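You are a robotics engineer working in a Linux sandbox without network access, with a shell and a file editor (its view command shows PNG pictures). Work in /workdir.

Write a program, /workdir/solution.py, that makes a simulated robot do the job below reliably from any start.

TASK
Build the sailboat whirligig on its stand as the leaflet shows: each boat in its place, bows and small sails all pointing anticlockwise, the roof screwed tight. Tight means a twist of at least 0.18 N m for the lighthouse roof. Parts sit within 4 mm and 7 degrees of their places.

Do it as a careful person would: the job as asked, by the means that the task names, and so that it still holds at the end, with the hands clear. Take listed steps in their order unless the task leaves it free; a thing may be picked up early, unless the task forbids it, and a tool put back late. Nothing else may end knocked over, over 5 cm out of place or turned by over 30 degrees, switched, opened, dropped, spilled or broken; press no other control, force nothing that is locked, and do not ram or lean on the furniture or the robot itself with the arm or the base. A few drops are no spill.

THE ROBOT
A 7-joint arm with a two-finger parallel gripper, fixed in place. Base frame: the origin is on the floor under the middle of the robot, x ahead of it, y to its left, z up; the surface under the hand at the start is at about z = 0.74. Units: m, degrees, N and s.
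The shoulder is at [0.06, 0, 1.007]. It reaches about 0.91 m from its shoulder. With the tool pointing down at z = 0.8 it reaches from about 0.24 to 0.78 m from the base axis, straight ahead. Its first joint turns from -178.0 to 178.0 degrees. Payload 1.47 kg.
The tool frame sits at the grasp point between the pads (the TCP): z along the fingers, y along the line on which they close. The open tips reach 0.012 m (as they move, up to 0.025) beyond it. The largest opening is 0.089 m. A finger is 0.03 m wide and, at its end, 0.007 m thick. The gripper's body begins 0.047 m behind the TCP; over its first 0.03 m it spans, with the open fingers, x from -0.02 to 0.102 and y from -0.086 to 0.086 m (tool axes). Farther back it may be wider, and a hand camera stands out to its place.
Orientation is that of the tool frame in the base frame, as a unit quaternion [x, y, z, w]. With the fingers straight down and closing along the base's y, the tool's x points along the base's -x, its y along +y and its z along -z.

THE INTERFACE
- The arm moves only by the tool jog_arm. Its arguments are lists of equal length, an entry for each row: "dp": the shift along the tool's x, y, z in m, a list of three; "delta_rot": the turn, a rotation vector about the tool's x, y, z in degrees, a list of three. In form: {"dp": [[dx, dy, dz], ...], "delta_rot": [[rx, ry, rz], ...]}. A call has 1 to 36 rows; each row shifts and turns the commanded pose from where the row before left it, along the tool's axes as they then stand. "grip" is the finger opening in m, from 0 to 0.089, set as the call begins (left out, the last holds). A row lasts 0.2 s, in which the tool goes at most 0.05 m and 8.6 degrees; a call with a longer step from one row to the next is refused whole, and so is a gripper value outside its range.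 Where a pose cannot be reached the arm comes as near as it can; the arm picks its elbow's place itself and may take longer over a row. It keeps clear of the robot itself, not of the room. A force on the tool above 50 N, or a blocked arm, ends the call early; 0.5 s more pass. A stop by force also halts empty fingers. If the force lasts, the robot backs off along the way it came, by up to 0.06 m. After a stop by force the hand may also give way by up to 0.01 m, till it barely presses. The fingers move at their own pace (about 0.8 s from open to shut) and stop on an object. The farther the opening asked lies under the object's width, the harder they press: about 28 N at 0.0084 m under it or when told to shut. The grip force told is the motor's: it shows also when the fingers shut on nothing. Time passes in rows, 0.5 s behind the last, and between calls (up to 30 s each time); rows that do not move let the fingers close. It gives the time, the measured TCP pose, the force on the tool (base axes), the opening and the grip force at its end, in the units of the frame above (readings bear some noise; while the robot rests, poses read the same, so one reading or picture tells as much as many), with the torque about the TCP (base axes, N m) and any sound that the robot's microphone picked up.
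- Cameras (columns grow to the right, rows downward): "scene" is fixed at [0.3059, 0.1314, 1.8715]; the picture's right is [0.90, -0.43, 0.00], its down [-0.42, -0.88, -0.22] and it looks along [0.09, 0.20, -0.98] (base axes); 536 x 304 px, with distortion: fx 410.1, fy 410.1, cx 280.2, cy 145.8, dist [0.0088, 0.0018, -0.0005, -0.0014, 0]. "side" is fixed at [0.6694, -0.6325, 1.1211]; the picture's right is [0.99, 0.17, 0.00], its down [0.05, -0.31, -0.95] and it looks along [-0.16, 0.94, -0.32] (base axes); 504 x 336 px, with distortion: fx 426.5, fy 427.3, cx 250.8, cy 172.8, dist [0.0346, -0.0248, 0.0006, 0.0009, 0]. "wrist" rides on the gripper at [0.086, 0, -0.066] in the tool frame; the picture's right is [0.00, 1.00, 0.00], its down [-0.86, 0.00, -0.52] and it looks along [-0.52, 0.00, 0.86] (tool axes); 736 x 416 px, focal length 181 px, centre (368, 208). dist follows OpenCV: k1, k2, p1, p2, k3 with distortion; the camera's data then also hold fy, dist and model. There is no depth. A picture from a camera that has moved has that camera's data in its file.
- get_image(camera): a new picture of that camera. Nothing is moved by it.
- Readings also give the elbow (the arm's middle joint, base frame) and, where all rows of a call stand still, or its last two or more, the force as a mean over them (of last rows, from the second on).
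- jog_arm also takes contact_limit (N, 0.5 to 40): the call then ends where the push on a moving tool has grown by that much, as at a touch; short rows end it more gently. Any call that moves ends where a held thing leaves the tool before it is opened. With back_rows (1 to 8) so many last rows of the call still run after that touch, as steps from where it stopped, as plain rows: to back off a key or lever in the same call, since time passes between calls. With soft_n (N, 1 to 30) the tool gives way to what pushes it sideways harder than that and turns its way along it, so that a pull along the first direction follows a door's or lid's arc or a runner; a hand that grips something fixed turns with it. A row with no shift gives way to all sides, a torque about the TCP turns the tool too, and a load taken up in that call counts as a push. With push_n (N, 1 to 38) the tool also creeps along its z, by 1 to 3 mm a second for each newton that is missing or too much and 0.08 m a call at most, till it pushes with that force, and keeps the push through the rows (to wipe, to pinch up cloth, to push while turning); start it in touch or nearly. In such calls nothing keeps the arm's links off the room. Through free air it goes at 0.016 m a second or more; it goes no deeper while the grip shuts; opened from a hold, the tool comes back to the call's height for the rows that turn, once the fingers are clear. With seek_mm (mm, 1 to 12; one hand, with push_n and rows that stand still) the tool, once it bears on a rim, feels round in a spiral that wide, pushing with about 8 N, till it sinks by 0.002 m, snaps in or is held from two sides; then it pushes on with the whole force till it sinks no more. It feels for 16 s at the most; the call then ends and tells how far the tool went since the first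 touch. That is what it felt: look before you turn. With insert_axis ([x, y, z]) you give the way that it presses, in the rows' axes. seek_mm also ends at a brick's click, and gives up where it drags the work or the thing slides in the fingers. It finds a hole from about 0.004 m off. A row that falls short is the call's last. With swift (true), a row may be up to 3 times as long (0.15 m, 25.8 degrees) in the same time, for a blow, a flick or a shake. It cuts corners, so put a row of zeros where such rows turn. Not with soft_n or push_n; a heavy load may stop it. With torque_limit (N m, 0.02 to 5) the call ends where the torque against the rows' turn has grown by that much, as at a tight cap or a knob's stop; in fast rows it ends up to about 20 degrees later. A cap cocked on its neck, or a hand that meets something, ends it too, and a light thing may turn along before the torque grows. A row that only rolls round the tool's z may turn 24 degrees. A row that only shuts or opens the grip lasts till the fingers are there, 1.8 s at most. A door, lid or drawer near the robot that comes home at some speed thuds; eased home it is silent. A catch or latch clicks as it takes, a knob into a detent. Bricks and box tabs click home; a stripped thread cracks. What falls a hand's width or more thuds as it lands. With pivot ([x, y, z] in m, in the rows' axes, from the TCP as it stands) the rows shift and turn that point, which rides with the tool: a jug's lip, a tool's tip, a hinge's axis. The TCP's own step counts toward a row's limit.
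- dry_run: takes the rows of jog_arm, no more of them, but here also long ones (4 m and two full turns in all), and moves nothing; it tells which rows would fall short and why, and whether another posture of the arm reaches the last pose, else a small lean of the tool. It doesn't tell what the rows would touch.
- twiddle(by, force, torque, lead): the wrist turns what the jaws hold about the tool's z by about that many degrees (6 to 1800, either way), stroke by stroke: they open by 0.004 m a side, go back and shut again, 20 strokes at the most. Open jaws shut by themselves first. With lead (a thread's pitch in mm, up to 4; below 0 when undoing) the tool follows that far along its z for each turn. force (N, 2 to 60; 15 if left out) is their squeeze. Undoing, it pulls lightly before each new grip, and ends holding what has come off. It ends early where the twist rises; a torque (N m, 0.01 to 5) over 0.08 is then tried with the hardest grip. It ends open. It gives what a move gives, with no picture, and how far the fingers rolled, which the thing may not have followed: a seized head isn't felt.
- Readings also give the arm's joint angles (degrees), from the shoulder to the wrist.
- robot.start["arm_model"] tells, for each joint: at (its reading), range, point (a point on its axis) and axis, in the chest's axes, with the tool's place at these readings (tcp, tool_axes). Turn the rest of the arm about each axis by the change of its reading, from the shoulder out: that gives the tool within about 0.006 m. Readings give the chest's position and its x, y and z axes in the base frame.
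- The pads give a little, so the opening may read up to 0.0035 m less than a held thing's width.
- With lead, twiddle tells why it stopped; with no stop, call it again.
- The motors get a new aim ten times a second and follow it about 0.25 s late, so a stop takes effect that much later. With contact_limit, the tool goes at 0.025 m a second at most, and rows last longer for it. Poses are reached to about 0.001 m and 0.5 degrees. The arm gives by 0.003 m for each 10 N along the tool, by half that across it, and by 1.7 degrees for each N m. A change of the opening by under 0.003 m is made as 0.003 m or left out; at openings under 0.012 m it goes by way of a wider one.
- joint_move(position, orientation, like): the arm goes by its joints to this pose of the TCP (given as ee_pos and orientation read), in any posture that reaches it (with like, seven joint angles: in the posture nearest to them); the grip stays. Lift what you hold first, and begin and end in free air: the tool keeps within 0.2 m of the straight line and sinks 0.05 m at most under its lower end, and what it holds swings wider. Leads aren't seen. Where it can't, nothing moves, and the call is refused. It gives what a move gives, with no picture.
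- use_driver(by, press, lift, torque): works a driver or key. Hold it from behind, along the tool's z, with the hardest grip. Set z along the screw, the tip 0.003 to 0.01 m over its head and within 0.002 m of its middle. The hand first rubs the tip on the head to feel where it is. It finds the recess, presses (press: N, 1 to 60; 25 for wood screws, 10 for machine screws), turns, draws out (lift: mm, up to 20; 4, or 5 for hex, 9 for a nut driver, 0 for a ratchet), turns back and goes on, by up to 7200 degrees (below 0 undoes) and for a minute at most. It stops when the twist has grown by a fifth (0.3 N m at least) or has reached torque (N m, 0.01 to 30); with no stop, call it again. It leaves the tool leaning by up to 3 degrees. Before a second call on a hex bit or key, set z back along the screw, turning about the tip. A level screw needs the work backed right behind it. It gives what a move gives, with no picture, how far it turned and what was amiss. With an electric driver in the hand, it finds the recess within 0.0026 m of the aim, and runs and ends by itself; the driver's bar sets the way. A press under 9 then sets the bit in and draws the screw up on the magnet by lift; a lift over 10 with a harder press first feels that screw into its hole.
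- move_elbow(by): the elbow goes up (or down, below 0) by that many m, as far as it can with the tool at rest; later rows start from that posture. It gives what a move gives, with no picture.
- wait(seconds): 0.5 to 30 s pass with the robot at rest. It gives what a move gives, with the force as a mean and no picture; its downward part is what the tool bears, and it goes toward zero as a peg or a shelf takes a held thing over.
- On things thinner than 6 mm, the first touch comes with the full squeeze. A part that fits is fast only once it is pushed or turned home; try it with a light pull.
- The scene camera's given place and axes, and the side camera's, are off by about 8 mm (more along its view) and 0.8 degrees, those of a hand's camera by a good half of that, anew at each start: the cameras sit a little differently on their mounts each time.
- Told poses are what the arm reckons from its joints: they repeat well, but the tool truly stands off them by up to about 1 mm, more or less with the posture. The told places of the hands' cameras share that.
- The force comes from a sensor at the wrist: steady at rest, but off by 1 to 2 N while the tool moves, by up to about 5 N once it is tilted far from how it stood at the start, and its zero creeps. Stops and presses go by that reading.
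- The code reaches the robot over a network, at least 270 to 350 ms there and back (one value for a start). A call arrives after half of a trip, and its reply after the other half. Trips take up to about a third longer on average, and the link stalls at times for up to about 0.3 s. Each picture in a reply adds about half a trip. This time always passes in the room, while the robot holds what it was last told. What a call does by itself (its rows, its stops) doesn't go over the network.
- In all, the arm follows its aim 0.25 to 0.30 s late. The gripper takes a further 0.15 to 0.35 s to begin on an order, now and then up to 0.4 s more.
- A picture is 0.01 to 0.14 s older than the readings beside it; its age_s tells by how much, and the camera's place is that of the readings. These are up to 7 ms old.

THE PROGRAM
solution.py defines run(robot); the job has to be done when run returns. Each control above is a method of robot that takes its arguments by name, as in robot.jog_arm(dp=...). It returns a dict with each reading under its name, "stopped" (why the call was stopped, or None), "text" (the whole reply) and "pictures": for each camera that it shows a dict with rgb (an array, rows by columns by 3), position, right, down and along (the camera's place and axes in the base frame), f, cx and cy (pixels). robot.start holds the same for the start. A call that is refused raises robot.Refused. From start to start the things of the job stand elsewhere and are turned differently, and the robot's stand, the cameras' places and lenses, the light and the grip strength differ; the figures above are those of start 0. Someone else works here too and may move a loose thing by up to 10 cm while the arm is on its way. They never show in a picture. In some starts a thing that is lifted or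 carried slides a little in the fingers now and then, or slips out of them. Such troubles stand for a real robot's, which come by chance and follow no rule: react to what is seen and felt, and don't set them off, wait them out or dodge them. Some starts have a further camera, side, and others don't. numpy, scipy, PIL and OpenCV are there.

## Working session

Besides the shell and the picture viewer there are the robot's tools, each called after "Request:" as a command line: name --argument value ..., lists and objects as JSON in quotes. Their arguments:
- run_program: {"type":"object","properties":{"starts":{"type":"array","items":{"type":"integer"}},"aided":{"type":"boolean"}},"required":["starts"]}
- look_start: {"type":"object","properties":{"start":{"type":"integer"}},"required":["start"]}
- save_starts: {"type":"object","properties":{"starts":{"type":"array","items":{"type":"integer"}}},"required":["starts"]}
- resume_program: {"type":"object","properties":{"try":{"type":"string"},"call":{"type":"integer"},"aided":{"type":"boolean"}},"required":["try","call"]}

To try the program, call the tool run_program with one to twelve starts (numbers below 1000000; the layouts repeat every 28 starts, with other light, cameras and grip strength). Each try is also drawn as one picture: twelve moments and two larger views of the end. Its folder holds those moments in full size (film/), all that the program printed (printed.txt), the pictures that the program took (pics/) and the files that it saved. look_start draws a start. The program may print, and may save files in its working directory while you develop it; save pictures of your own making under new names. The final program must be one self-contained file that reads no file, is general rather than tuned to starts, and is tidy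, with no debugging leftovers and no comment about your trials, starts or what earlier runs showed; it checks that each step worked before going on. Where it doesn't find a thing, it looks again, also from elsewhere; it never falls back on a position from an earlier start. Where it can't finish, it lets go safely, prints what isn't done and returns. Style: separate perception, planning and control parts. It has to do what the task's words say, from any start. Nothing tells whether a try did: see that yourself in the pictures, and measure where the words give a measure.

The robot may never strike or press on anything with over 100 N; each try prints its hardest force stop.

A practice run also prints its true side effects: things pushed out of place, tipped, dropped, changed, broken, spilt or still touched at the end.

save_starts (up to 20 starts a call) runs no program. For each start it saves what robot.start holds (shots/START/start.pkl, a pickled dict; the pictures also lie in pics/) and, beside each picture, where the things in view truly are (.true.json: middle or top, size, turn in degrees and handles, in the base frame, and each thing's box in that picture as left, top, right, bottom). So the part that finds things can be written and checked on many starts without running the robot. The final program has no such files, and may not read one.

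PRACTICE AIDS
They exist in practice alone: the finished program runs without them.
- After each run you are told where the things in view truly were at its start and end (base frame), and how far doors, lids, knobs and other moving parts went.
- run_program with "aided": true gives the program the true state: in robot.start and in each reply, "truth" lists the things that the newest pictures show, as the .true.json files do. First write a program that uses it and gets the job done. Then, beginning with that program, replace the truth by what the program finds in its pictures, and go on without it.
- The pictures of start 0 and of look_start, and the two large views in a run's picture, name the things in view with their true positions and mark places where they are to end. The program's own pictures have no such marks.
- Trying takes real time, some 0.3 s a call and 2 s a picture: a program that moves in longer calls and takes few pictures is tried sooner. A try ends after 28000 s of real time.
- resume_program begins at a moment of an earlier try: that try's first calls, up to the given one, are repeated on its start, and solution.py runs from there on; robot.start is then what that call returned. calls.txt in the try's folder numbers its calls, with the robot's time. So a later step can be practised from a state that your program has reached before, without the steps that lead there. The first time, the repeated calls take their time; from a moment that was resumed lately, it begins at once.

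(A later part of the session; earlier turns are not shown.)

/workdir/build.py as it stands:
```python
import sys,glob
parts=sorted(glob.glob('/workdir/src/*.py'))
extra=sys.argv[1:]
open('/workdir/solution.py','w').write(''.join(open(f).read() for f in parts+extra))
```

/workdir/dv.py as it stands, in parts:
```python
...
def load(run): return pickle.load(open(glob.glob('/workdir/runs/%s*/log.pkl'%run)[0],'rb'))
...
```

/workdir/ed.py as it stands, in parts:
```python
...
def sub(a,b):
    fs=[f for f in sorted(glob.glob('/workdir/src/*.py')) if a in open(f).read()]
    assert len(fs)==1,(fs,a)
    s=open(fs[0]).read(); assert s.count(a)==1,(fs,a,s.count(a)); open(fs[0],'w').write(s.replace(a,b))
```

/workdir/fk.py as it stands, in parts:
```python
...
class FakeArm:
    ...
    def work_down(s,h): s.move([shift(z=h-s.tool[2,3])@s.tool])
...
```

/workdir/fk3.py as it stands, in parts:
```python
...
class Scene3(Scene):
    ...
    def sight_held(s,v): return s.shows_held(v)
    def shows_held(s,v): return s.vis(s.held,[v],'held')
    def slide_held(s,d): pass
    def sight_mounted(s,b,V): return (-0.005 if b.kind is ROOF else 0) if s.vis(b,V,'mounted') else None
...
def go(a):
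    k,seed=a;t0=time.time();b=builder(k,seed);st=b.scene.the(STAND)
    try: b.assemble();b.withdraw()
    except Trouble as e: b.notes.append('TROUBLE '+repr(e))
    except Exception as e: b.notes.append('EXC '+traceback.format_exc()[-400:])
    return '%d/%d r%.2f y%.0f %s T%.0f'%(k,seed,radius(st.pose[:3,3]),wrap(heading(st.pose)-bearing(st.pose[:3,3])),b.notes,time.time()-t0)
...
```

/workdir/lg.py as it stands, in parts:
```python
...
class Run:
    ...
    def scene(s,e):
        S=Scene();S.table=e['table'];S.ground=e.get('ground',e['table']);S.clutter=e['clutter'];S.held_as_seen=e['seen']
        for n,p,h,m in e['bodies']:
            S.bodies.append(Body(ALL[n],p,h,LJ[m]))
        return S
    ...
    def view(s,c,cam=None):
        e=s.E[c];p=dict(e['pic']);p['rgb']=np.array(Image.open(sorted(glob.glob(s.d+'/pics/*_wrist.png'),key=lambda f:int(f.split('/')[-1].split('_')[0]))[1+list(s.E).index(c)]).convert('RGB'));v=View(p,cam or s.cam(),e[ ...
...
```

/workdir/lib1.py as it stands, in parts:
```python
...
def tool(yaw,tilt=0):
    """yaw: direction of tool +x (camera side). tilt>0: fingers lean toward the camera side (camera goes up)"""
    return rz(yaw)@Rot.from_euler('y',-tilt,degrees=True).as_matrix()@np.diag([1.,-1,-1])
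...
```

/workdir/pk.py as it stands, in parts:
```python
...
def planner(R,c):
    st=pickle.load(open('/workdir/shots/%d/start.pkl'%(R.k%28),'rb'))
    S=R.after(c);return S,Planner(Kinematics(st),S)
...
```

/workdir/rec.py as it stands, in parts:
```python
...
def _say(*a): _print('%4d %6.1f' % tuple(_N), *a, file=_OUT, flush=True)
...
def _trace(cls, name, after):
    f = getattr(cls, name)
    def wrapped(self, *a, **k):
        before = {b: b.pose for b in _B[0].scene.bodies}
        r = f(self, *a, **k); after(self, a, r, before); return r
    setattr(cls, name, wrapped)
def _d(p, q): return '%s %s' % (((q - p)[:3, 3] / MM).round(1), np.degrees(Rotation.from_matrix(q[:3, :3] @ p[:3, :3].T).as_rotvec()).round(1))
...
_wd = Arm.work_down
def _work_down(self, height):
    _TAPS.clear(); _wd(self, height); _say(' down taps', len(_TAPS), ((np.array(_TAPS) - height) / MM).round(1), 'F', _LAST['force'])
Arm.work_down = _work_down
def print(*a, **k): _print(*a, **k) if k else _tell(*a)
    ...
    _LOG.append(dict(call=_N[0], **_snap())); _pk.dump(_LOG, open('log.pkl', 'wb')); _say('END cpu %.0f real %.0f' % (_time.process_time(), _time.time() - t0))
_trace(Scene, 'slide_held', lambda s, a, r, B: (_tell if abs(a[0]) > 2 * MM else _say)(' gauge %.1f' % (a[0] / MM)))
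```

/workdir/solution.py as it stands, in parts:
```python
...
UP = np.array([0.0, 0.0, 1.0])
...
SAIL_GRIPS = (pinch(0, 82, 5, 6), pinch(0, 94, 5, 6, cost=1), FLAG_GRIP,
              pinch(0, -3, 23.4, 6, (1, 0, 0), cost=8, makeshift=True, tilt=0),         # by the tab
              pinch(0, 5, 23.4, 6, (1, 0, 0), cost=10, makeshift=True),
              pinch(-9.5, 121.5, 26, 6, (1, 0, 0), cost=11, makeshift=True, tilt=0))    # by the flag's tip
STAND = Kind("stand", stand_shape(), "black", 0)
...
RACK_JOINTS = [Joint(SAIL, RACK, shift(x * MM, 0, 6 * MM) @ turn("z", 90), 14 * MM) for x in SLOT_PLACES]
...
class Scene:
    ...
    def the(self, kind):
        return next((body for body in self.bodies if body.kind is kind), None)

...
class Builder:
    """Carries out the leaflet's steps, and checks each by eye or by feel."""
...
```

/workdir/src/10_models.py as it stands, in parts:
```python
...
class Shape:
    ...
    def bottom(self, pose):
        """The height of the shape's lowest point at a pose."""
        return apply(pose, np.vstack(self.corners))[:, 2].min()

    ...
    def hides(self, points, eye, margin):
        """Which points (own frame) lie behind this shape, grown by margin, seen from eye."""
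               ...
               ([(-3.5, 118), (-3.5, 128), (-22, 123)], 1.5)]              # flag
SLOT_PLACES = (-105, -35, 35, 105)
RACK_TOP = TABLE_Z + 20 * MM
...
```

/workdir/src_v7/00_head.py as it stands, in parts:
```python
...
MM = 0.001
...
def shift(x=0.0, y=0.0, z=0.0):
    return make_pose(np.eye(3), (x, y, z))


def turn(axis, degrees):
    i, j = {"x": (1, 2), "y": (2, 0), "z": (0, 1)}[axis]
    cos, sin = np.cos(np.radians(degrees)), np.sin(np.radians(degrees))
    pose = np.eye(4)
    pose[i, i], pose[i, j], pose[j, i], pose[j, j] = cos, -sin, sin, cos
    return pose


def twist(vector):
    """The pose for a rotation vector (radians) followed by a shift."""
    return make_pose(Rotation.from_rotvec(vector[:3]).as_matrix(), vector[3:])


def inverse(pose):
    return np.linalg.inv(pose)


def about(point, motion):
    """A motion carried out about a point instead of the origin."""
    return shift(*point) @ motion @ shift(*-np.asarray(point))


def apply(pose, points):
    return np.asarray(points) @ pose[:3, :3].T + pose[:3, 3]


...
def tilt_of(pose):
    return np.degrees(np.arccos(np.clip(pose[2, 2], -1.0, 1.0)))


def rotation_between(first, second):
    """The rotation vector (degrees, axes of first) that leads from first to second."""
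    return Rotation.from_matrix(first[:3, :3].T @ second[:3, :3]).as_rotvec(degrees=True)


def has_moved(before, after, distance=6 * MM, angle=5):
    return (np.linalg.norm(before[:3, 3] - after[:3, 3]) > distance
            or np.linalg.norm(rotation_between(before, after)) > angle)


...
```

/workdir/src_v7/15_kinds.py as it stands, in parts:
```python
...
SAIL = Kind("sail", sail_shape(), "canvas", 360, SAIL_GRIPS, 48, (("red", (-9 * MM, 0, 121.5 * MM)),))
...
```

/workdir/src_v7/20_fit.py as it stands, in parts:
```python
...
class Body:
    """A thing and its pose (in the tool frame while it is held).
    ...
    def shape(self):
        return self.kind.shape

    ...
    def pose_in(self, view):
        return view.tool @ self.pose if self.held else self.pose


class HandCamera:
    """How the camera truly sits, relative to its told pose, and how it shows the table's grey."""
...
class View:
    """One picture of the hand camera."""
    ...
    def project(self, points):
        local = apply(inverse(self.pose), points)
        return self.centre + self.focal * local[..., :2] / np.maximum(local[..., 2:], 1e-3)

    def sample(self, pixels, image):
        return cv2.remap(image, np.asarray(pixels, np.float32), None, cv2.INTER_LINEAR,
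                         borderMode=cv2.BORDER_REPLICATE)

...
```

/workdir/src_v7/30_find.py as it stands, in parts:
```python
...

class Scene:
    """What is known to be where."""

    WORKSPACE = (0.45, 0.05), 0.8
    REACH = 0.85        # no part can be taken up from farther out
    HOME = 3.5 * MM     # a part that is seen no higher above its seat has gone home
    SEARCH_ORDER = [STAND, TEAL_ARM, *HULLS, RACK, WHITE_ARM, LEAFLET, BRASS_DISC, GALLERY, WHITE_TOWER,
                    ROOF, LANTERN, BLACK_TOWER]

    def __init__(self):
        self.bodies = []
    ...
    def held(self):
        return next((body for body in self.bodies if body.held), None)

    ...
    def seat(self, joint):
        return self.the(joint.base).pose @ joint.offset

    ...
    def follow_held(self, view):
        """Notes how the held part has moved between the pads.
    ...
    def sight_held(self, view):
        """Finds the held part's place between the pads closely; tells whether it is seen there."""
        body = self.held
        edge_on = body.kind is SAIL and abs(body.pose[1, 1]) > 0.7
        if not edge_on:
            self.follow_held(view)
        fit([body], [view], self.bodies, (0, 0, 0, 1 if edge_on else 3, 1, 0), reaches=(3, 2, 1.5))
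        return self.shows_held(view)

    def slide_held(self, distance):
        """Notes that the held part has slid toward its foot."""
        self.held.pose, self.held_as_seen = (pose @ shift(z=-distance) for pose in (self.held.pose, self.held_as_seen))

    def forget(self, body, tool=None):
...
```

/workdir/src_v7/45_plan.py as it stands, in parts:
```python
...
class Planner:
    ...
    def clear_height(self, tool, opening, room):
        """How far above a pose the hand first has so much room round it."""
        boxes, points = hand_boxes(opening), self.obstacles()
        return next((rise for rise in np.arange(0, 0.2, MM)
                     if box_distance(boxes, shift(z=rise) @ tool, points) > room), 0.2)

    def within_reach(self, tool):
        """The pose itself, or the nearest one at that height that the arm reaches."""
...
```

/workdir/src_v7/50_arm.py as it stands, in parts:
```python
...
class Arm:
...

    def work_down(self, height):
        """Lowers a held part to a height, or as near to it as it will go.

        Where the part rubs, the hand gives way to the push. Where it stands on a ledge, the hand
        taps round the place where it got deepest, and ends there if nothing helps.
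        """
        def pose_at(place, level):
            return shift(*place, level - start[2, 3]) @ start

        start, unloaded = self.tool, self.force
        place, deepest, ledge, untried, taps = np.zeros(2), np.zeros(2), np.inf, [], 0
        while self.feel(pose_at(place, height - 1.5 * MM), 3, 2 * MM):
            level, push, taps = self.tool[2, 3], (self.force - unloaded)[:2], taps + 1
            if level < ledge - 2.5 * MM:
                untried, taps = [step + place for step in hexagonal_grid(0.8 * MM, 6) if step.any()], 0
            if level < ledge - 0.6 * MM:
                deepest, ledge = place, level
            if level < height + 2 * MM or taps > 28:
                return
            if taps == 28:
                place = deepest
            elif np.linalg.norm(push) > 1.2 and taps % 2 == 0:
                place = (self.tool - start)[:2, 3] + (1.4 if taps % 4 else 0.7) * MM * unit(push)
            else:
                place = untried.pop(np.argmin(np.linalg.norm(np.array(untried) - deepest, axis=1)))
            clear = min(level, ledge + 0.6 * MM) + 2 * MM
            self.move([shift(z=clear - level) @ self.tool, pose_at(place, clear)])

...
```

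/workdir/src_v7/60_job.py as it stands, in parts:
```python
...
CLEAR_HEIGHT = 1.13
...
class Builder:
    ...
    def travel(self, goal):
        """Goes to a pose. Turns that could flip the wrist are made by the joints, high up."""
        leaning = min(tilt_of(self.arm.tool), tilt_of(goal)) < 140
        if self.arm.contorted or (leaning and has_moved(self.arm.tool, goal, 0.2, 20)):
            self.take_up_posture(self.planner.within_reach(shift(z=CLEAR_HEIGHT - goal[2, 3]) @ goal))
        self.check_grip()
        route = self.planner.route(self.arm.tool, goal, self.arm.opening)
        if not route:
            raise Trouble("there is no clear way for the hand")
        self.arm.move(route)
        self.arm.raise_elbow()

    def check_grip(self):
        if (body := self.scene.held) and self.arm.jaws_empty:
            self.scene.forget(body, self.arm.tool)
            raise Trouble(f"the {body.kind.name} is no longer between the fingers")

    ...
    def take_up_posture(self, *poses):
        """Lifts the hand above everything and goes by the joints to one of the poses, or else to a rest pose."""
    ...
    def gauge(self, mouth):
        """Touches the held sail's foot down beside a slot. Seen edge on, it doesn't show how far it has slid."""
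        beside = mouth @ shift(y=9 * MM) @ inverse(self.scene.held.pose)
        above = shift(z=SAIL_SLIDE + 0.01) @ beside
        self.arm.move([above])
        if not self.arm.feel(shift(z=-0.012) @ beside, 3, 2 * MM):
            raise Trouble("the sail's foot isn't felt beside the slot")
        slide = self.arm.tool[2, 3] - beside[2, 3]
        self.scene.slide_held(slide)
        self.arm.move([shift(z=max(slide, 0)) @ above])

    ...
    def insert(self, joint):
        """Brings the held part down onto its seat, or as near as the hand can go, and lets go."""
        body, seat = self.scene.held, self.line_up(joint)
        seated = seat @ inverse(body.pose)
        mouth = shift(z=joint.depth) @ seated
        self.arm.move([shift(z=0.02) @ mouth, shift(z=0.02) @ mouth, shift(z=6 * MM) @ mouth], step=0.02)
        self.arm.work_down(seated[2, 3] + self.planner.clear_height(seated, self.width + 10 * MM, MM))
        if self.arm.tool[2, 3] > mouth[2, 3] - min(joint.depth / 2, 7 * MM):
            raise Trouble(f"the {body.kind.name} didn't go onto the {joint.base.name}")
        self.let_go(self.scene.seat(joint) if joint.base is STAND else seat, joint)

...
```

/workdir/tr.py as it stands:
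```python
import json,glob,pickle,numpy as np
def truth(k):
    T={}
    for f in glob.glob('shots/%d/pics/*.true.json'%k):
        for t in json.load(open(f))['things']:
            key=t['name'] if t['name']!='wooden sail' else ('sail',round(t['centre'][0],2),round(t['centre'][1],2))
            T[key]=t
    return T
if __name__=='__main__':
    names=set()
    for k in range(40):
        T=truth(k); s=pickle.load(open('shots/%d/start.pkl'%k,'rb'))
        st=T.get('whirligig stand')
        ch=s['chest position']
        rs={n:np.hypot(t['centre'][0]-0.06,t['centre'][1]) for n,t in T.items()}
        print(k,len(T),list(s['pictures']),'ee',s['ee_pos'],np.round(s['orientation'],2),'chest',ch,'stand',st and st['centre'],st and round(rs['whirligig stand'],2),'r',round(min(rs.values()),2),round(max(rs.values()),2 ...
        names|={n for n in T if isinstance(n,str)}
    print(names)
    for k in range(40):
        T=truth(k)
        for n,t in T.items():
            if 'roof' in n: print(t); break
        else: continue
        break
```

```bash
cd /workdir && export OMP_NUM_THREADS=1 OPENBLAS_NUM_THREADS=1 && python3 - <<'E'
from ed import sub
sub('''        leaning = min(tilt_of(self.arm.tool), tilt_of(goal)) < 140
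        if self.arm.contorted or (leaning and has_moved(self.arm.tool, goal, 0.2, 20)):
            self.take_up_posture(self.planner.within_reach(shift(z=CLEAR_HEIGHT - goal[2, 3]) @ goal))
        self.check_grip()
        route = self.planner.route(self.arm.tool, goal, self.arm.opening)
        if not route:
''','''        leaning = min(tilt_of(self.arm.tool), tilt_of(goal)) < 140
        route = self.planner.route(self.arm.tool, goal, self.arm.opening)
        if not route or self.arm.contorted or (leaning and has_moved(self.arm.tool, goal, 0.2, 20)):
            self.take_up_posture(self.planner.within_reach(shift(z=CLEAR_HEIGHT - goal[2, 3]) @ goal))
            route = self.planner.route(self.arm.tool, goal, self.arm.opening)
        self.check_grip()
        if not route:
''')
sub('''SLOT_PLACES = (-105''','''SAIL_TIPS = np.array([(-60, 0, 24), (36, 0, 24), (-22, 0, 123), (3.5, 0, 128), (-3.5, 0, 128)]) * MM
SLOT_PLACES = (-105''')
sub('''class Scene:
    """What is known to be where."""
''','''def swing_of(sail, view):
    """How a held sail has swung between the pads (in its own frame), if its foot is at the height thought.

    Seen edge on, only its tips tell. They show as short edges, unlike those of things behind it.
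    """
    pose, pinched = sail.pose_in(view), apply(inverse(sail.pose), (0, 0, 0.018))
    angles = np.arange(-20, 20.1, 0.25)
    swings = [about(pinched, turn("y", angle)) for angle in angles]
    swings = [shift(z=-SAIL.shape.bottom(swing)) @ swing for swing in swings]
    steps = np.array(list(product(np.arange(-5, 5.1, 0.25), [0], np.arange(-1, 1.1, 0.25)))) * MM
    seen = ~SAIL.shape.hides(SAIL_TIPS, apply(inverse(pose), view.pose[:3, 3]), -0.25 * MM)
    tips = np.array([apply(swing, SAIL_TIPS[seen]) for swing in swings]).transpose(1, 0, 2)[:, :, None] + steps
    slopes = np.linalg.norm(cv2.Sobel(cv2.GaussianBlur(np.log(view.image + 12), (0, 0), 0.5), -1, 0, 1), axis=2) / 8
    left, own, right = (np.array([view.sample(view.project(apply(pose @ shift(y=y), tip)), slopes) for tip in tips])
                        for y in (-6 * MM, 0, 6 * MM))
    distinct = np.maximum(own - (left + right) / 2, 0)
    merit = np.tensordot(np.array([1.5, 1.5, 1, 1, 0.6])[seen], distinct / (distinct + 0.2), 1)
    merit -= 0.2 * np.log1p((angles[:, None] / 3) ** 2 + (steps[:, 0] / MM) ** 2) + 0.4 * (steps[:, 2] / MM) ** 2
    angle, step = np.unravel_index(merit.argmax(), merit.shape)
    return shift(*steps[step]) @ swings[angle]


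class Scene:
    """What is known to be where."""
''')
sub('''        if not edge_on:
            self.follow_held(view)
''','''        if not edge_on:
            self.follow_held(view)
        elif tilt_of(swing := swing_of(body, view)) > 1.9:
            self.move_held(swing)
''')
sub('''    def slide_held(self, distance):
        """Notes that the held part has slid toward its foot."""
        self.held.pose, self.held_as_seen = (pose @ shift(z=-distance) for pose in (self.held.pose, self.held_as_seen))
''','''    def move_held(self, change):
        """Notes that the held part has moved between the pads, by a change given in its own frame."""
        self.held.pose, self.held_as_seen = self.held.pose @ change, self.held_as_seen @ change
''')
sub("self.scene.slide_held(slide)","self.scene.move_held(shift(z=-slide))")
sub('''    def work_down(self, height):
        """Lowers a held part to a height, or as near to it as it will go.

        Where the part rubs, the hand gives way to the push. Where it stands on a ledge, the hand
        taps round the place where it got deepest, and ends there if nothing helps.
        """''','''    def work_down(self, height, doubt=(0, 0)):
        """Lowers a held part to a height, or as near to it as it will go.

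        Where the part rubs, the hand gives way to the push. Where it stands on a ledge, the hand taps round
        the place where it got deepest, farthest in the direction of doubt, and ends there if nothing helps.
        """''')
sub('''                place = untried.pop(np.argmin(np.linalg.norm(np.array(untried) - deepest, axis=1)))
''','''                offsets = (np.array(untried) - deepest) @ (np.eye(2) - 0.65 * np.outer(doubt, doubt))
                place = untried.pop(np.argmin(np.linalg.norm(offsets, axis=1)))
''')
sub('''        self.arm.work_down(seated[2, 3] + self.planner.clear_height(seated, self.width + 10 * MM, MM))
''','''        self.arm.work_down(seated[2, 3] + self.planner.clear_height(seated, self.width + 10 * MM, MM),
                           seat[:2, 0] * (body.kind is SAIL))
''')
E
sed -i 's/def _work_down(self, height):/def _work_down(self, height, *a):/; s/_wd(self, height);/_wd(self, height, *a);/' rec.py
python3 - <<'E'
s=open('/workdir/rec.py').read()
s=s.replace("""_trace(Scene, 'slide_held', lambda s, a, r, B: (_tell if abs(a[0]) > 2 * MM else _say)(' gauge %.1f' % (a[0] / MM)))""","""_trace(Scene, 'move_held', lambda s, a, r, B: _say(' swing', _d(np.eye(4), a[0])) if tilt_of(a[0]) > 0.1 else (_tell if abs(a[0][2, 3]) > 2 * MM else _say)(' gauge %.1f' % (-a[0][2, 3] / MM)))""")
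open('/workdir/rec.py','w').write(s)
E
sed -i 's/def slide_held(s,d)/def move_held(s,d)/' fk3.py; grep -n "work_down" fk.py exp/*.py | head
cat > hs8.py <<'E'
from dv import *
import time
S=pickle.load(open('hs4.pkl','rb'));t0=time.time();n=0
for s in S:
    cam=HandCamera();cam.error=s['error'];cam.correction=twist(cam.error);cam.grey=s['grey']
    t=s['steps'][0];v=View(t['pic'][0],cam,t['pic'][1]);sc=Scene();b=Body(SAIL,s['pose'],held=True);sc.bodies=[b];sc.held_as_seen=s['seen']
    sc.move_held(shift(z=-t['gauge']));P=b.pose;C=swing_of(b,v);ok=sc.sight_held(v)
    err=(apply(v.tool@b.pose,SAIL.shape.middle)-t['truth']['centre'])@(v.tool@b.pose)[:3,:3]/MM
    if tilt_of(C)>1.9 or t['truth']['tilt']>1 or not ok: print(s['run'],ok,'g%.1f'%(t['gauge']/MM),rotation_between(np.eye(4),C)[1].round(1),t['truth']['tilt'],'foot',((inverse(P)@b.pose)[:3,3]/MM).round(1),'err',err.round(1),t['taps'])
print((time.time()-t0)/len(S))
E
python3 hs8.py; cat exp/e14.py exp/e11.py mkstate.py
```

```text
fk.py:21:    def work_down(s,h): s.move([shift(z=h-s.tool[2,3])@s.tool])
exp/e15.py:11:        arm.work_down(start[2, 3] - DEPTH); print(d, len(T), ' '.join(T))
exp/e20.py:10:    a.work_down(t0[2, 3] - 71 * MM)
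033_start67 True g6.0 -3.2 2 foot [3.8 0.1 0.4] err [-0.2 -0.  -0.1] 3
034_start72 True g5.4 -1.7 3 foot [ 0.2  0.2 -0. ] err [-0.1  0.5 -0.2] 3
038_start75 True g-0.8 -2.5 0 foot [2.2 0.4 0.8] err [-0.8  0.4 -0.4] 1
038_start75 True g2.2 -2.8 2 foot [ 3.6 -0.5  0.3] err [ 0.1 -0.1  0. ] 3
038_start77 True g4.2 -3.5 3 foot [4.  0.  0.5] err [-0.8 -0.4 -0.2] 10
038_start82 True g6.4 -5.2 3 foot [ 6.3 -0.1  0.8] err [-1.1 -0.2 -0.6] 22
038_start83 True g4.3 -3.5 2 foot [ 4.3 -0.   0.5] err [ 0.3  0.  -0.4] 27
040_start76 False g-0.6 0.0 0 foot [0.2 0.1 0. ] err [-0.1 -0.7  0.1] 2
040_start76 False g-0.3 0.5 0 foot [-0.3  0.2  0. ] err [ 0.1  0.7 -0. ] 4
040_start76 False g-0.4 0.5 0 foot [-0.1  0.2 -0. ] err [ 0.8  0.  -0.1] 1
040_start76 False g-0.4 2.0 0 foot [-3.4  0.1  0.4] err [-1.4  0.1  0.8] 8
047_start84 True g4.6 -2.5 2 foot [ 3.3 -0.3  0.4] err [-0.7 -0.7  0.1] 1
047_start88 True g2.2 -1.2 2 foot [ 0.1 -0.5  0. ] err [-0.6  0.   0.3] 2
047_start89 True g4.5 -3.5 3 foot [ 3.8 -0.2  0.5] err [-1.  -0.2 -0.7] 2
049_start1019 True g8.4 -4.0 4 foot [4.9 0.1 0.8] err [ 0.4 -0.4  1. ] 30
049_start1019 True g3.9 -2.0 3 foot [ 3.3 -0.2  0.4] err [-0.8  0.3  0.3] 5
0.15583450202173835
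def _run(robot):
    b = _restore(robot)
    try: b.assemble(); b.withdraw()
    except Trouble as t:
        _tell('Trouble', t); b.withdraw(); b.build()
    _tell('open', b.open_steps())

_lu = Builder.line_up; _DROPPED = set(); _RNG = []
def _line_up(self, joint):
    if not _RNG: _RNG.append(np.random.default_rng(int(self.scene.the(STAND).pose[0, 3] * 1e5)))
    rng = _RNG[0]; body = self.scene.held
    if joint.base is not RACK and joint not in _DROPPED:
        _DROPPED.add(joint)
        if rng.random() < (0.75 if body.kind is SAIL else 0.15 if body.kind in (BRASS_DISC, GALLERY) else 0.45):
            tool = self.planner.placing(self.scene.seats(joint), joint.depth, inverse(body.pose), self.width, self.planner.obstacles())[1]
            route = self.planner.route(self.arm.tool, self.planner.viewpoint(shift(z=joint.depth) @ tool, self.arm.opening, 0.035), self.arm.opening)
            n = rng.integers(0, 9); self.arm.move(route[:n])
            self.arm._jog([route[min(n + 1, len(route) - 1)]], step=0.02, pause=3, grip=min(self.width + 0.012, 0.088)); self.arm.opening_asked = self.arm.opening
            raise Trouble('INJECTED %s at %s' % (body.kind.name, self.arm.tool[:3, 3].round(2)))
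    return _lu(self, joint)
Builder.line_up = _line_up
# writes exp/state.py: the scene of a run at a call, for resumed experiments
import sys,pickle,base64
from lg import *
R=Run(sys.argv[1]);c=int(sys.argv[2])
e=next(e for e in R.L if e['call']>c or 'pic' not in e)
st=pickle.load(open('/workdir/shots/%d/start.pkl'%(R.k%28),'rb'))
d=dict(bodies=[(n,p.tolist(),h,m) for n,p,h,m in e['bodies']],error=e['error'].tolist(),grey=e['grey'].tolist(),table=e['table'].tolist(),ground=e.get('ground',e['table']).tolist(),clutter=e['clutter'].round(3).tolist(),seen=None if e['seen'] is None else e['seen'].tolist(),
  start={k:st[k] for k in ('arm_model','chest axes','chest position')})
open('exp/state.py','w').write('''
_STATE = %r
def _restore(robot, call=%d):
    for k, v in _STATE['start'].items(): robot.start.setdefault(k, v)
    b = Builder(robot); s = b.scene; K = {k.name: k for k in Scene.SEARCH_ORDER + [SAIL]}; _N[0] = call
    s.bodies = [Body(K[n], np.array(p), h, _JOINTS[m], _JOINTS[m] in LEAFLET_JOINTS) for n, p, h, m in _STATE['bodies']]
    s.table, s.ground, s.clutter = np.float32(_STATE['table']), np.float32(_STATE['ground']), np.array(_STATE['clutter']).reshape(-1, 3)
    s.held_as_seen = None if _STATE['seen'] is None else np.array(_STATE['seen'])
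    c = b.arm.camera; c.error = np.array(_STATE['error']); c.correction = twist(c.error); c.grey = np.float32(_STATE['grey'])
    b.calibrated = True; b.roof_tight = bool(s.at(ROD_JOINTS[-1])) and s.at(ROD_JOINTS[-1]).pose[2, 3] < s.seat(ROD_JOINTS[-1])[2, 3] - 2 * MM
    return b
'''%(d,c))
```

```bash
cd /workdir && cat > exp/e23.py <<'E'

_RNG = []; _C = [np.eye(4)]; _DONE = Counter()
_tk = Builder.take
def _take(self, body, choose):
    if not _RNG: _RNG.append(np.random.default_rng(int(self.scene.the(STAND).pose[0, 3] * 1e5)))
    rng = _RNG[0]; _C[0] = np.eye(4)
    if body.kind is not SAIL or body.joint not in RACK_JOINTS or _DONE['n'] >= 4: return _tk(self, body, choose)
    _DONE['n'] += 1
    d, a = [(rng.uniform(4, 12), rng.uniform(-7, -2)), (rng.uniform(18, 28), rng.uniform(-9, 3)), (rng.uniform(0, 4), rng.uniform(-4, 4))][rng.choice([0, 0, 1, 1, 2])]
    def chosen():
        g = choose()
        if g and g.grip in SAIL_GRIPS[:2]:
            dd = min(d, 114 - g.grip.point[2] / MM)
            _C[0] = about(g.grip.point + dd * MM * UP, turn('y', a)); _C[0] = shift(z=-dd * MM) @ _C[0]
            g.tool = body.pose @ inverse(_C[0]) @ inverse(body.pose) @ g.tool
        return g
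    r = _tk(self, body, chosen)
    if r:
        self.scene.held.pose = self.scene.held.pose @ inverse(_C[0]); self.scene.held_as_seen = self.scene.held_as_seen @ inverse(_C[0])
        _say('INJECTED', _d(np.eye(4), _C[0]), 'bow' if body.pose[0, 0] > 0 else 'stern', round(180 - tilt_of(body.pose)))
    return r
Builder.take = _take
E
sed -i 's/def work_down(s,h)/def work_down(s,h,*a)/' fk.py; python3 build.py rec.py exp/e23.py; tail -3 solution.py
```

```text
        _say('INJECTED', _d(np.eye(4), _C[0]), 'bow' if body.pose[0, 0] > 0 else 'stern', round(180 - tilt_of(body.pose)))
    return r
Builder.take = _take
```

Request:
run_program --starts '[92,93,94,95,96,1018]' --aided true

```text
start 92: the program ran to its end; ended at 1328 s after 482 calls; force stops 0; side effects: none; picture: runs/050_start92/film.png
truly, at the start (base frame, m): whirligig stand middle [0.431, 0.096, 0.834], turned -1.0 degrees; brass bearing disc middle [0.565, -0.417, 0.744], turned -3.0 degrees; teal cross arm middle [0.489, 0.252, 0.756], turned 8.0 degrees; white cross arm middle [0.573, 0.338, 0.756], turned -5.0 degrees; red boat hull middle [0.349, -0.194, 0.752], turned -85.0 degrees; wooden sail middle [0.358, 0.502, 0.81], turned -110.0 degrees; blue boat hull middle [0.402, -0.427, 0.752], turned 120.0 degrees; wooden sail middle [0.423, 0.478, 0.81], turned -110.0 degrees; orange boat hull middle [0.508, -0.128, 0.752], turned -113.0 degrees; wooden sail middle [0.489, 0.453, 0.81], turned -110.0 degrees; green boat hull middle [0.313, 0.034, 0.752], turned 105.0 degrees; wooden sail middle [0.555, 0.429, 0.81], turned -110.0 degrees; white tower piece middle [0.611, -0.063, 0.762], turned 97.0 degrees; black tower piece middle [0.756, -0.23, 0.757],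 turned -84.0 degrees; gallery disc middle [0.509, -0.33, 0.744], turned 74.0 degrees; lantern bead middle [0.41, -0.23, 0.751], turned 9.0 degrees
truly, at the end (base frame, m): whirligig stand middle [0.431, 0.096, 0.834], turned -1.0 degrees; brass bearing disc middle [0.431, 0.096, 0.784], turned 56.0 degrees; teal cross arm middle [0.431, 0.096, 0.804], turned 44.0 degrees; white cross arm middle [0.431, 0.096, 0.804], turned -46.0 degrees; red boat hull middle [0.51, 0.189, 0.813], turned 136.0 degrees; wooden sail middle [0.337, 0.174, 0.875], turned -137.0 degrees; blue boat hull middle [0.339, 0.176, 0.813], turned -136.0 degrees; wooden sail middle [0.525, 0.018, 0.875], turned 44.0 degrees; orange boat hull middle [0.352, 0.003, 0.813], turned -46.0 degrees; wooden sail middle [0.354, 0.001, 0.875], turned -47.0 degrees; green boat hull middle [0.524, 0.017, 0.813], turned 44.0 degrees; wooden sail middle [0.508, 0.19, 0.875], turned 134.0 degrees; white tower piece middle [0.431, 0.095, 0.828], turned 118.0 degrees; black tower piece middle [0.431, 0.096, 0.868], turned -55.0 degrees; gallery disc middle [0.431, 0.096, 0.89], turned 117.0 degrees; lantern bead middle [0.431, 0.096, 0.906], turned 52.0 degrees
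 305  gauge 23.4
 306  held True [-8.3  0.2 -1.1] [ 0. -5. -0.] free [0.2 0.2 0.2] [-0.2  0.5 -0. ] 0.91 [   4  -33   -4  142   -2   72 -133]
 332  held True [-6.1  0.1 -0.9] [-0.  -4.2 -0. ] free [1.5 0.1 0.5] [-0.1  1.2 -0. ] 0.95 [ 17   0 -13 116   0  64 140]
 367  gauge 11.1
 368  held True [-7.8  0.2 -0.8] [-0.  -5.2 -0. ] free [ 0.  -1.1  0.6] [0.8 0.5 0. ] 0.89 [ 22   0   2 113   0  67  69]
 398  gauge 23.1
 399  held True [-16.    0.3  -1.9] [-0.  -9.5 -0. ] free [-0.  -0.   1.7] [ 0.1  0.8 -0. ] 0.93 [ 24 -32   5 140   3  71 -16]
 399 Trouble: the sail can't be fitted the way it is held.

start 93: the program ran to its end; ended at 1415 s after 478 calls; force stops 0; side effects: none; picture: runs/050_start93/film.png
truly, at the start (base frame, m): whirligig stand middle [0.315, 0.274, 0.834], turned -72.0 degrees; brass bearing disc middle [0.781, 0.378, 0.744], turned -143.0 degrees; teal cross arm middle [0.166, 0.585, 0.756], turned 45.0 degrees; white cross arm middle [0.289, 0.555, 0.756], turned 51.0 degrees; red boat hull middle [0.492, 0.392, 0.752], turned 44.0 degrees; wooden sail middle [0.045, 0.603, 0.81], turned -26.0 degrees; blue boat hull middle [0.469, 0.105, 0.752], turned -57.0 degrees; wooden sail middle [0.076, 0.666, 0.81], turned -26.0 degrees; orange boat hull middle [0.346, 0.485, 0.752], turned 36.0 degrees; wooden sail middle [0.107, 0.729, 0.81], turned -26.0 degrees; green boat hull middle [0.538, 0.217, 0.752], turned -47.0 degrees; wooden sail middle [0.138, 0.791, 0.81], turned -26.0 degrees; white tower piece middle [0.657, 0.137, 0.762], turned -10.0 degrees; black tower piece middle [0.606, 0.269, 0.757], turned -133.0 degrees; gallery disc middle [0.603, 0.396, 0.744], turned 54.0 degrees; lantern bead middle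 [0.502, 0.499, 0.751], turned 70.0 degrees
truly, at the end (base frame, m): whirligig stand middle [0.315, 0.274, 0.834], turned -72.0 degrees; brass bearing disc middle [0.315, 0.274, 0.784], turned -111.0 degrees; teal cross arm middle [0.314, 0.273, 0.804], turned 77.0 degrees; white cross arm middle [0.315, 0.273, 0.804], turned -13.0 degrees; red boat hull middle [0.33, 0.395, 0.813], turned 168.0 degrees; wooden sail middle [0.193, 0.287, 0.875], turned -102.0 degrees; blue boat hull middle [0.194, 0.29, 0.813], turned -103.0 degrees; wooden sail middle [0.302, 0.152, 0.875], turned -12.0 degrees; orange boat hull middle [0.299, 0.152, 0.813], turned -12.0 degrees; wooden sail middle [0.328, 0.395, 0.875], turned 168.0 degrees; green boat hull middle [0.435, 0.256, 0.813], turned 78.0 degrees; wooden sail middle [0.435, 0.258, 0.875], turned 77.0 degrees; white tower piece middle [0.315, 0.274, 0.828], turned 20.0 degrees; black tower piece middle [0.314, 0.274, 0.868], turned -116.0 degrees; gallery disc middle [0.315, 0.273, 0.89], turned 71.0 degrees; lantern bead middle [0.316, 0.274, 0.906], turned 73.0 degrees
 343  gauge 3.5
 365  gauge 7.4
 366  held True [ 4.8  0.4 -1.1] [-0.  4.  0.] free [-0.5 -0.1 -2.2] [ 0.1 -2.2 -0. ] 0.80 [ 56 -38 -20 145 -13  71  56]
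 395  gauge 10.2
 396  held True [-8.5  0.4 -1.1] [-0.  -6.5 -0. ] free [0.1 0.1 1.4] [-0.   1.1  0. ] 0.81 [ 72 -34  -8 144  -5  70  -9]
 396 Trouble: the sail can't be fitted the way it is held.

start 94: the program ran to its end; ended at 1216 s after 421 calls; force stops 0; side effects: none; picture: runs/050_start94/film.png
truly, at the start (base frame, m): whirligig stand middle [0.526, 0.087, 0.834], turned -115.0 degrees; brass bearing disc middle [0.52, -0.086, 0.744], turned 153.0 degrees; teal cross arm middle [0.427, 0.228, 0.756], turned 0.0 degrees; white cross arm middle [0.432, 0.279, 0.756], turned -2.0 degrees; red boat hull middle [0.608, -0.115, 0.752], turned 76.0 degrees; wooden sail middle [0.361, 0.405, 0.81], turned -98.0 degrees; blue boat hull middle [0.339, -0.172, 0.752], turned -23.0 degrees; wooden sail middle [0.431, 0.395, 0.81], turned -98.0 degrees; orange boat hull middle [0.354, 0.065, 0.752], turned 71.0 degrees; wooden sail middle [0.5, 0.385, 0.81], turned -98.0 degrees; green boat hull middle [0.683, -0.306, 0.752], turned 5.0 degrees; wooden sail middle [0.569, 0.374, 0.81], turned -98.0 degrees; white tower piece middle [0.521, -0.215, 0.762], turned 163.0 degrees; black tower piece middle [0.532, -0.29, 0.757], turned 165.0 degrees; gallery disc middle [0.429, -0.077, 0.744], turned 59.0 degrees; lantern bead middle [0.663, -0.382, 0.751], turned 129.0 degrees
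truly, at the end (base frame, m): whirligig stand middle [0.526, 0.087, 0.834], turned -115.0 degrees; brass bearing disc middle [0.526, 0.087, 0.784], turned -132.0 degrees; teal cross arm middle [0.526, 0.087, 0.804], turned 30.0 degrees; white cross arm middle [0.526, 0.087, 0.804], turned -59.0 degrees; red boat hull middle [0.627, 0.157, 0.813], turned 120.0 degrees; wooden sail middle [0.426, 0.015, 0.875], turned -61.0 degrees; blue boat hull middle [0.454, 0.187, 0.813], turned -150.0 degrees; wooden sail middle [0.451, 0.185, 0.875], turned -151.0 degrees; orange boat hull middle [0.425, 0.017, 0.813], turned -61.0 degrees; wooden sail middle [0.625, 0.159, 0.875], turned 119.0 degrees; green boat hull middle [0.598, -0.013, 0.813], turned 29.0 degrees; wooden sail middle [0.6, -0.012, 0.875], turned 30.0 degrees; white tower piece middle [0.526, 0.087, 0.828], turned -155.0 degrees; black tower piece middle [0.525, 0.087, 0.868], turned -150.0 degrees; gallery disc middle [0.525, 0.087, 0.89], turned 117.0 degrees; lantern bead middle [0.526, 0.087, 0.906], turned 174.0 degrees
  39 MOVED brass bearing disc [ 0.52  -0.086  0.744] [ 0.537 -0.015  0.744] 153.0 156.0 0
 314  gauge 24.6
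 315  held True [-4.1  0.4 -0. ] [ 0.  -2.5 -0. ] free [-0.3  0.2  0.1] [-0.1 -0.2  0. ] 0.94 [-22  15  25  95  -7  72 -25]
 340  gauge 2.4
 341  held True [ 4.6  0.4 -0.6] [0.  2.7 0. ] free [-0.7 -0.  -1.5] [ 0.  -0.9 -0. ] 0.91 [ -18  -19   17  133    6   65 -122]
 361  gauge 20.5
 362  held True [-10.8   0.3  -1.4] [-0. -7. -0.] free [ 0.4 -0.1 -0.6] [ 0.2  0.2 -0. ] 0.90 [ 30  20 -16  87   5  74  74]
 386  gauge 5.2
 387  held True [-9.9  0.4 -1.2] [-0.  -7.2 -0. ] free [ 0.6 -0.6  0. ] [0.4 0.4 0. ] 0.93 [ 28 -10  -4 125   0  64  -5]

start 95: the program ran to its end; ended at 1234 s after 443 calls; force stops 0; side effects: none; picture: runs/050_start95/film.png
truly, at the start (base frame, m): whirligig stand middle [0.513, 0.459, 0.834], turned -144.0 degrees; brass bearing disc middle [0.778, 0.258, 0.744], turned -141.0 degrees; teal cross arm middle [0.349, 0.539, 0.756], turned 53.0 degrees; white cross arm middle [0.213, 0.357, 0.756], turned -30.0 degrees; red boat hull middle [0.423, 0.338, 0.752], turned -85.0 degrees; wooden sail middle [0.056, 0.506, 0.81], turned -48.0 degrees; blue boat hull middle [0.684, -0.143, 0.752], turned -157.0 degrees; wooden sail middle [0.108, 0.552, 0.81], turned -48.0 degrees; orange boat hull middle [0.628, 0.137, 0.752], turned -79.0 degrees; wooden sail middle [0.161, 0.599, 0.81], turned -48.0 degrees; green boat hull middle [0.621, -0.011, 0.752], turned 121.0 degrees; wooden sail middle [0.213, 0.646, 0.81], turned -48.0 degrees; white tower piece middle [0.539, 0.306, 0.762], turned 133.0 degrees; black tower piece middle [0.783, -0.081, 0.757], turned 6.0 degrees; gallery disc middle [0.742, 0.093, 0.744], turned -170.0 degrees; lantern bead middle [0.652, 0.341, 0.751], turned -176.0 degrees
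truly, at the end (base frame, m): whirligig stand middle [0.513, 0.459, 0.834], turned -144.0 degrees; brass bearing disc middle [0.513, 0.458, 0.784], turned -78.0 degrees; teal cross arm middle [0.513, 0.458, 0.804], turned 85.0 degrees; white cross arm middle [0.513, 0.458, 0.804], turned 176.0 degrees; red boat hull middle [0.512, 0.58, 0.813], turned 175.0 degrees; wooden sail middle [0.51, 0.581, 0.875], turned 175.0 degrees; blue boat hull middle [0.39, 0.457, 0.813], turned -95.0 degrees; wooden sail middle [0.39, 0.454, 0.875], turned -95.0 degrees; orange boat hull middle [0.514, 0.336, 0.813], turned -5.0 degrees; wooden sail middle [0.635, 0.463, 0.875], turned 84.0 degrees; green boat hull middle [0.635, 0.461, 0.813], turned 86.0 degrees; wooden sail middle [0.517, 0.336, 0.875], turned -5.0 degrees; white tower piece middle [0.514, 0.459, 0.828], turned 139.0 degrees; black tower piece middle [0.513, 0.459, 0.868], turned 47.0 degrees; gallery disc middle [0.513, 0.459, 0.89], turned -145.0 degrees; lantern bead middle [0.513, 0.459, 0.906], turned -166.0 degrees
 146  held True [-0.4  0.2  5.9] [ 0. -0. -0.] free [ 0.2 -0.1 -0. ] [ 0.1  0.2 -0. ] 0.87 [32 29 15 72 -8 80  6]
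 334  gauge 23.9
 365  gauge 29.1
 366  held True [-11.4  -0.4  -5.6] [-0.  -6.8 -0. ] free [-1.2 -0.2  1.3] [ 0.5  0.4 -0. ] 0.84 [ 53  51  14  40 -30  82  68]
 390  gauge 6.0
 391  held True [ 5.9  0.1 -0.7] [-0.   3.2  0. ] free [ 0.6 -0.3  0.1] [-0.1  0.6 -0. ] 0.82 [27 22 12 87 -4 72 44]
 416  gauge 9.7
 417  held True [-5.8  0.3 -1. ] [-0.  -3.7 -0. ] free [-1.2 -0.1  0.5] [ 0.1 -0.2 -0. ] 0.80 [ 57  16  -6  94   2  70 -34]
 422  held True [-4.3  0.  -0.7] [-0. -3. -0.] free [ 0.4 -0.2 -0.5] [ 0.1 -0.3  0. ] 0.79 [ 55  13  -4  98   3  65 -35]

start 96: the program ran to its end; ended at 1223 s after 441 calls; force stops 0; side effects: none; picture: runs/050_start96/film.png
truly, at the start (base frame, m): whirligig stand middle [0.443, 0.33, 0.834], turned -47.0 degrees; brass bearing disc middle [0.619, 0.381, 0.744], turned 112.0 degrees; teal cross arm middle [0.363, 0.498, 0.756], turned -156.0 degrees; white cross arm middle [0.365, 0.687, 0.756], turned -136.0 degrees; red boat hull middle [0.486, 0.018, 0.752], turned -87.0 degrees; wooden sail middle [0.118, 0.595, 0.81], turned -50.0 degrees; blue boat hull middle [0.632, -0.116, 0.752], turned 116.0 degrees; wooden sail middle [0.171, 0.64, 0.81], turned -50.0 degrees; orange boat hull middle [0.361, 0.214, 0.752], turned 47.0 degrees; wooden sail middle [0.225, 0.686, 0.81], turned -50.0 degrees; green boat hull middle [0.712, -0.004, 0.752], turned -26.0 degrees; wooden sail middle [0.278, 0.731, 0.81], turned -50.0 degrees; white tower piece middle [0.666, 0.2, 0.762], turned 13.0 degrees; black tower piece middle [0.472, 0.155, 0.757], turned 56.0 degrees; gallery disc middle [0.777, 0.148, 0.744], turned 107.0 degrees; lantern bead middle [0.633, 0.285, 0.751], turned 100.0 degrees
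truly, at the end (base frame, m): whirligig stand middle [0.443, 0.33, 0.834], turned -47.0 degrees; brass bearing disc middle [0.443, 0.33, 0.784], turned 122.0 degrees; teal cross arm middle [0.444, 0.33, 0.804], turned -179.0 degrees; white cross arm middle [0.444, 0.33, 0.804], turned -90.0 degrees; red boat hull middle [0.565, 0.342, 0.813], turned 91.0 degrees; wooden sail middle [0.322, 0.314, 0.875], turned -89.0 degrees; blue boat hull middle [0.432, 0.452, 0.813], turned 180.0 degrees; wooden sail middle [0.565, 0.345, 0.875], turned 91.0 degrees; orange boat hull middle [0.322, 0.316, 0.813], turned -89.0 degrees; wooden sail middle [0.458, 0.207, 0.875], turned 0.0 degrees; green boat hull middle [0.456, 0.207, 0.813], turned 0.0 degrees; wooden sail middle [0.43, 0.452, 0.875], turned 180.0 degrees; white tower piece middle [0.443, 0.329, 0.828], turned 43.0 degrees; black tower piece middle [0.443, 0.33, 0.868], turned 131.0 degrees; gallery disc middle [0.444, 0.33, 0.89], turned 137.0 degrees; lantern bead middle [0.443, 0.33, 0.906], turned 129.0 degrees
 277 STOP jog_arm stopped in row 4: the held thing left the tool; the commanded pose is now the measured one
 277 Trouble: stopped in row 4: the held thing left the tool; the commanded pose is now the measured one.
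 347  held True [3.8 0.3 1.4] [0.  2.7 0. ] free [0.3 0.1 1.2] [-0.2  0.7  0. ] 0.91 [ 86  10 -30 111 -25  48  73]
 370  gauge 4.3
 371  held True [-5.8  0.1 -0.9] [-0.  -4.5 -0. ] free [ 0.4 -0.5  1.2] [0.3 0.8 0. ] 0.88 [ 61  32 -36  77  19  77 114]
 396  gauge 6.9
 397  held True [ 4.9  0.3 -1. ] [0.  3.5 0. ] free [-0.   0.2 -0.7] [-0.1 -0.6  0. ] 0.87 [ 52  -2 -24 117  -1  65  29]

start 1018: the program ran to its end; ended at 1111 s after 381 calls; force stops 0; side effects: none; picture: runs/050_start1018/film.png
truly, at the start (base frame, m): whirligig stand middle [0.526, 0.087, 0.834], turned -115.0 degrees; brass bearing disc middle [0.52, -0.086, 0.744], turned 153.0 degrees; teal cross arm middle [0.427, 0.228, 0.756], turned 0.0 degrees; white cross arm middle [0.432, 0.279, 0.756], turned -2.0 degrees; red boat hull middle [0.608, -0.115, 0.752], turned 76.0 degrees; wooden sail middle [0.361, 0.405, 0.81], turned -98.0 degrees; blue boat hull middle [0.339, -0.172, 0.752], turned -23.0 degrees; wooden sail middle [0.431, 0.395, 0.81], turned -98.0 degrees; orange boat hull middle [0.354, 0.065, 0.752], turned 71.0 degrees; wooden sail middle [0.5, 0.385, 0.81], turned -98.0 degrees; green boat hull middle [0.683, -0.306, 0.752], turned 5.0 degrees; wooden sail middle [0.569, 0.374, 0.81], turned -98.0 degrees; white tower piece middle [0.521, -0.215, 0.762], turned 163.0 degrees; black tower piece middle [0.532, -0.29, 0.757], turned 165.0 degrees; gallery disc middle [0.429, -0.077, 0.744], turned 59.0 degrees; lantern bead middle [0.663, -0.382, 0.751], turned 129.0 degrees
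truly, at the end (base frame, m): whirligig stand middle [0.526, 0.087, 0.834], turned -115.0 degrees; brass bearing disc middle [0.525, 0.087, 0.784], turned -173.0 degrees; teal cross arm middle [0.526, 0.087, 0.804], turned 35.0 degrees; white cross arm middle [0.526, 0.087, 0.804], turned -54.0 degrees; red boat hull middle [0.619, 0.168, 0.813], turned 124.0 degrees; wooden sail middle [0.434, 0.006, 0.875], turned -55.0 degrees; blue boat hull middle [0.445, 0.179, 0.813], turned -145.0 degrees; wooden sail middle [0.443, 0.178, 0.875], turned -144.0 degrees; orange boat hull middle [0.433, 0.007, 0.813], turned -55.0 degrees; wooden sail middle [0.618, 0.17, 0.875], turned 125.0 degrees; green boat hull middle [0.608, -0.005, 0.813], turned 36.0 degrees; wooden sail middle [0.61, -0.004, 0.875], turned 36.0 degrees; white tower piece middle [0.526, 0.088, 0.828], turned -166.0 degrees; black tower piece middle [0.526, 0.088, 0.868], turned -160.0 degrees; gallery disc middle [0.526, 0.087, 0.89], turned 94.0 degrees; lantern bead middle [0.526, 0.087, 0.906], turned 164.0 degrees
 281  gauge 24.7
 282  held True [12.   0.2 -1. ] [-0.  5.  0.] free [ 0.5  0.  -0.5] [ 0.   0.3 -0. ] 0.93 [ -5  15   7  92  -2  72 -33]
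 306  gauge 19.4
 307  held True [-13.1   0.1  -1.5] [-0.  -8.5 -0. ] free [0.9 0.5 1.4] [-0.3  1.2 -0. ] 0.87 [   2  -16   -1  129    0   68 -124]
 331  gauge 25.0
 332  held True [-8.3  0.1 -0.7] [-0. -5. -0.] free [-0.1  0.1 -1.4] [-0.1 -0.6  0. ] 0.92 [ 28  19 -12  87   4  74  70]
 356  gauge 6.0
 357  held True [-5.2  0.3 -0.5] [-0.  -3.7 -0. ] free [0.2 0.7 0.8] [-0.4  0.7 -0. ] 0.92 [ 27 -11  -4 126  -1  65 -12]
```

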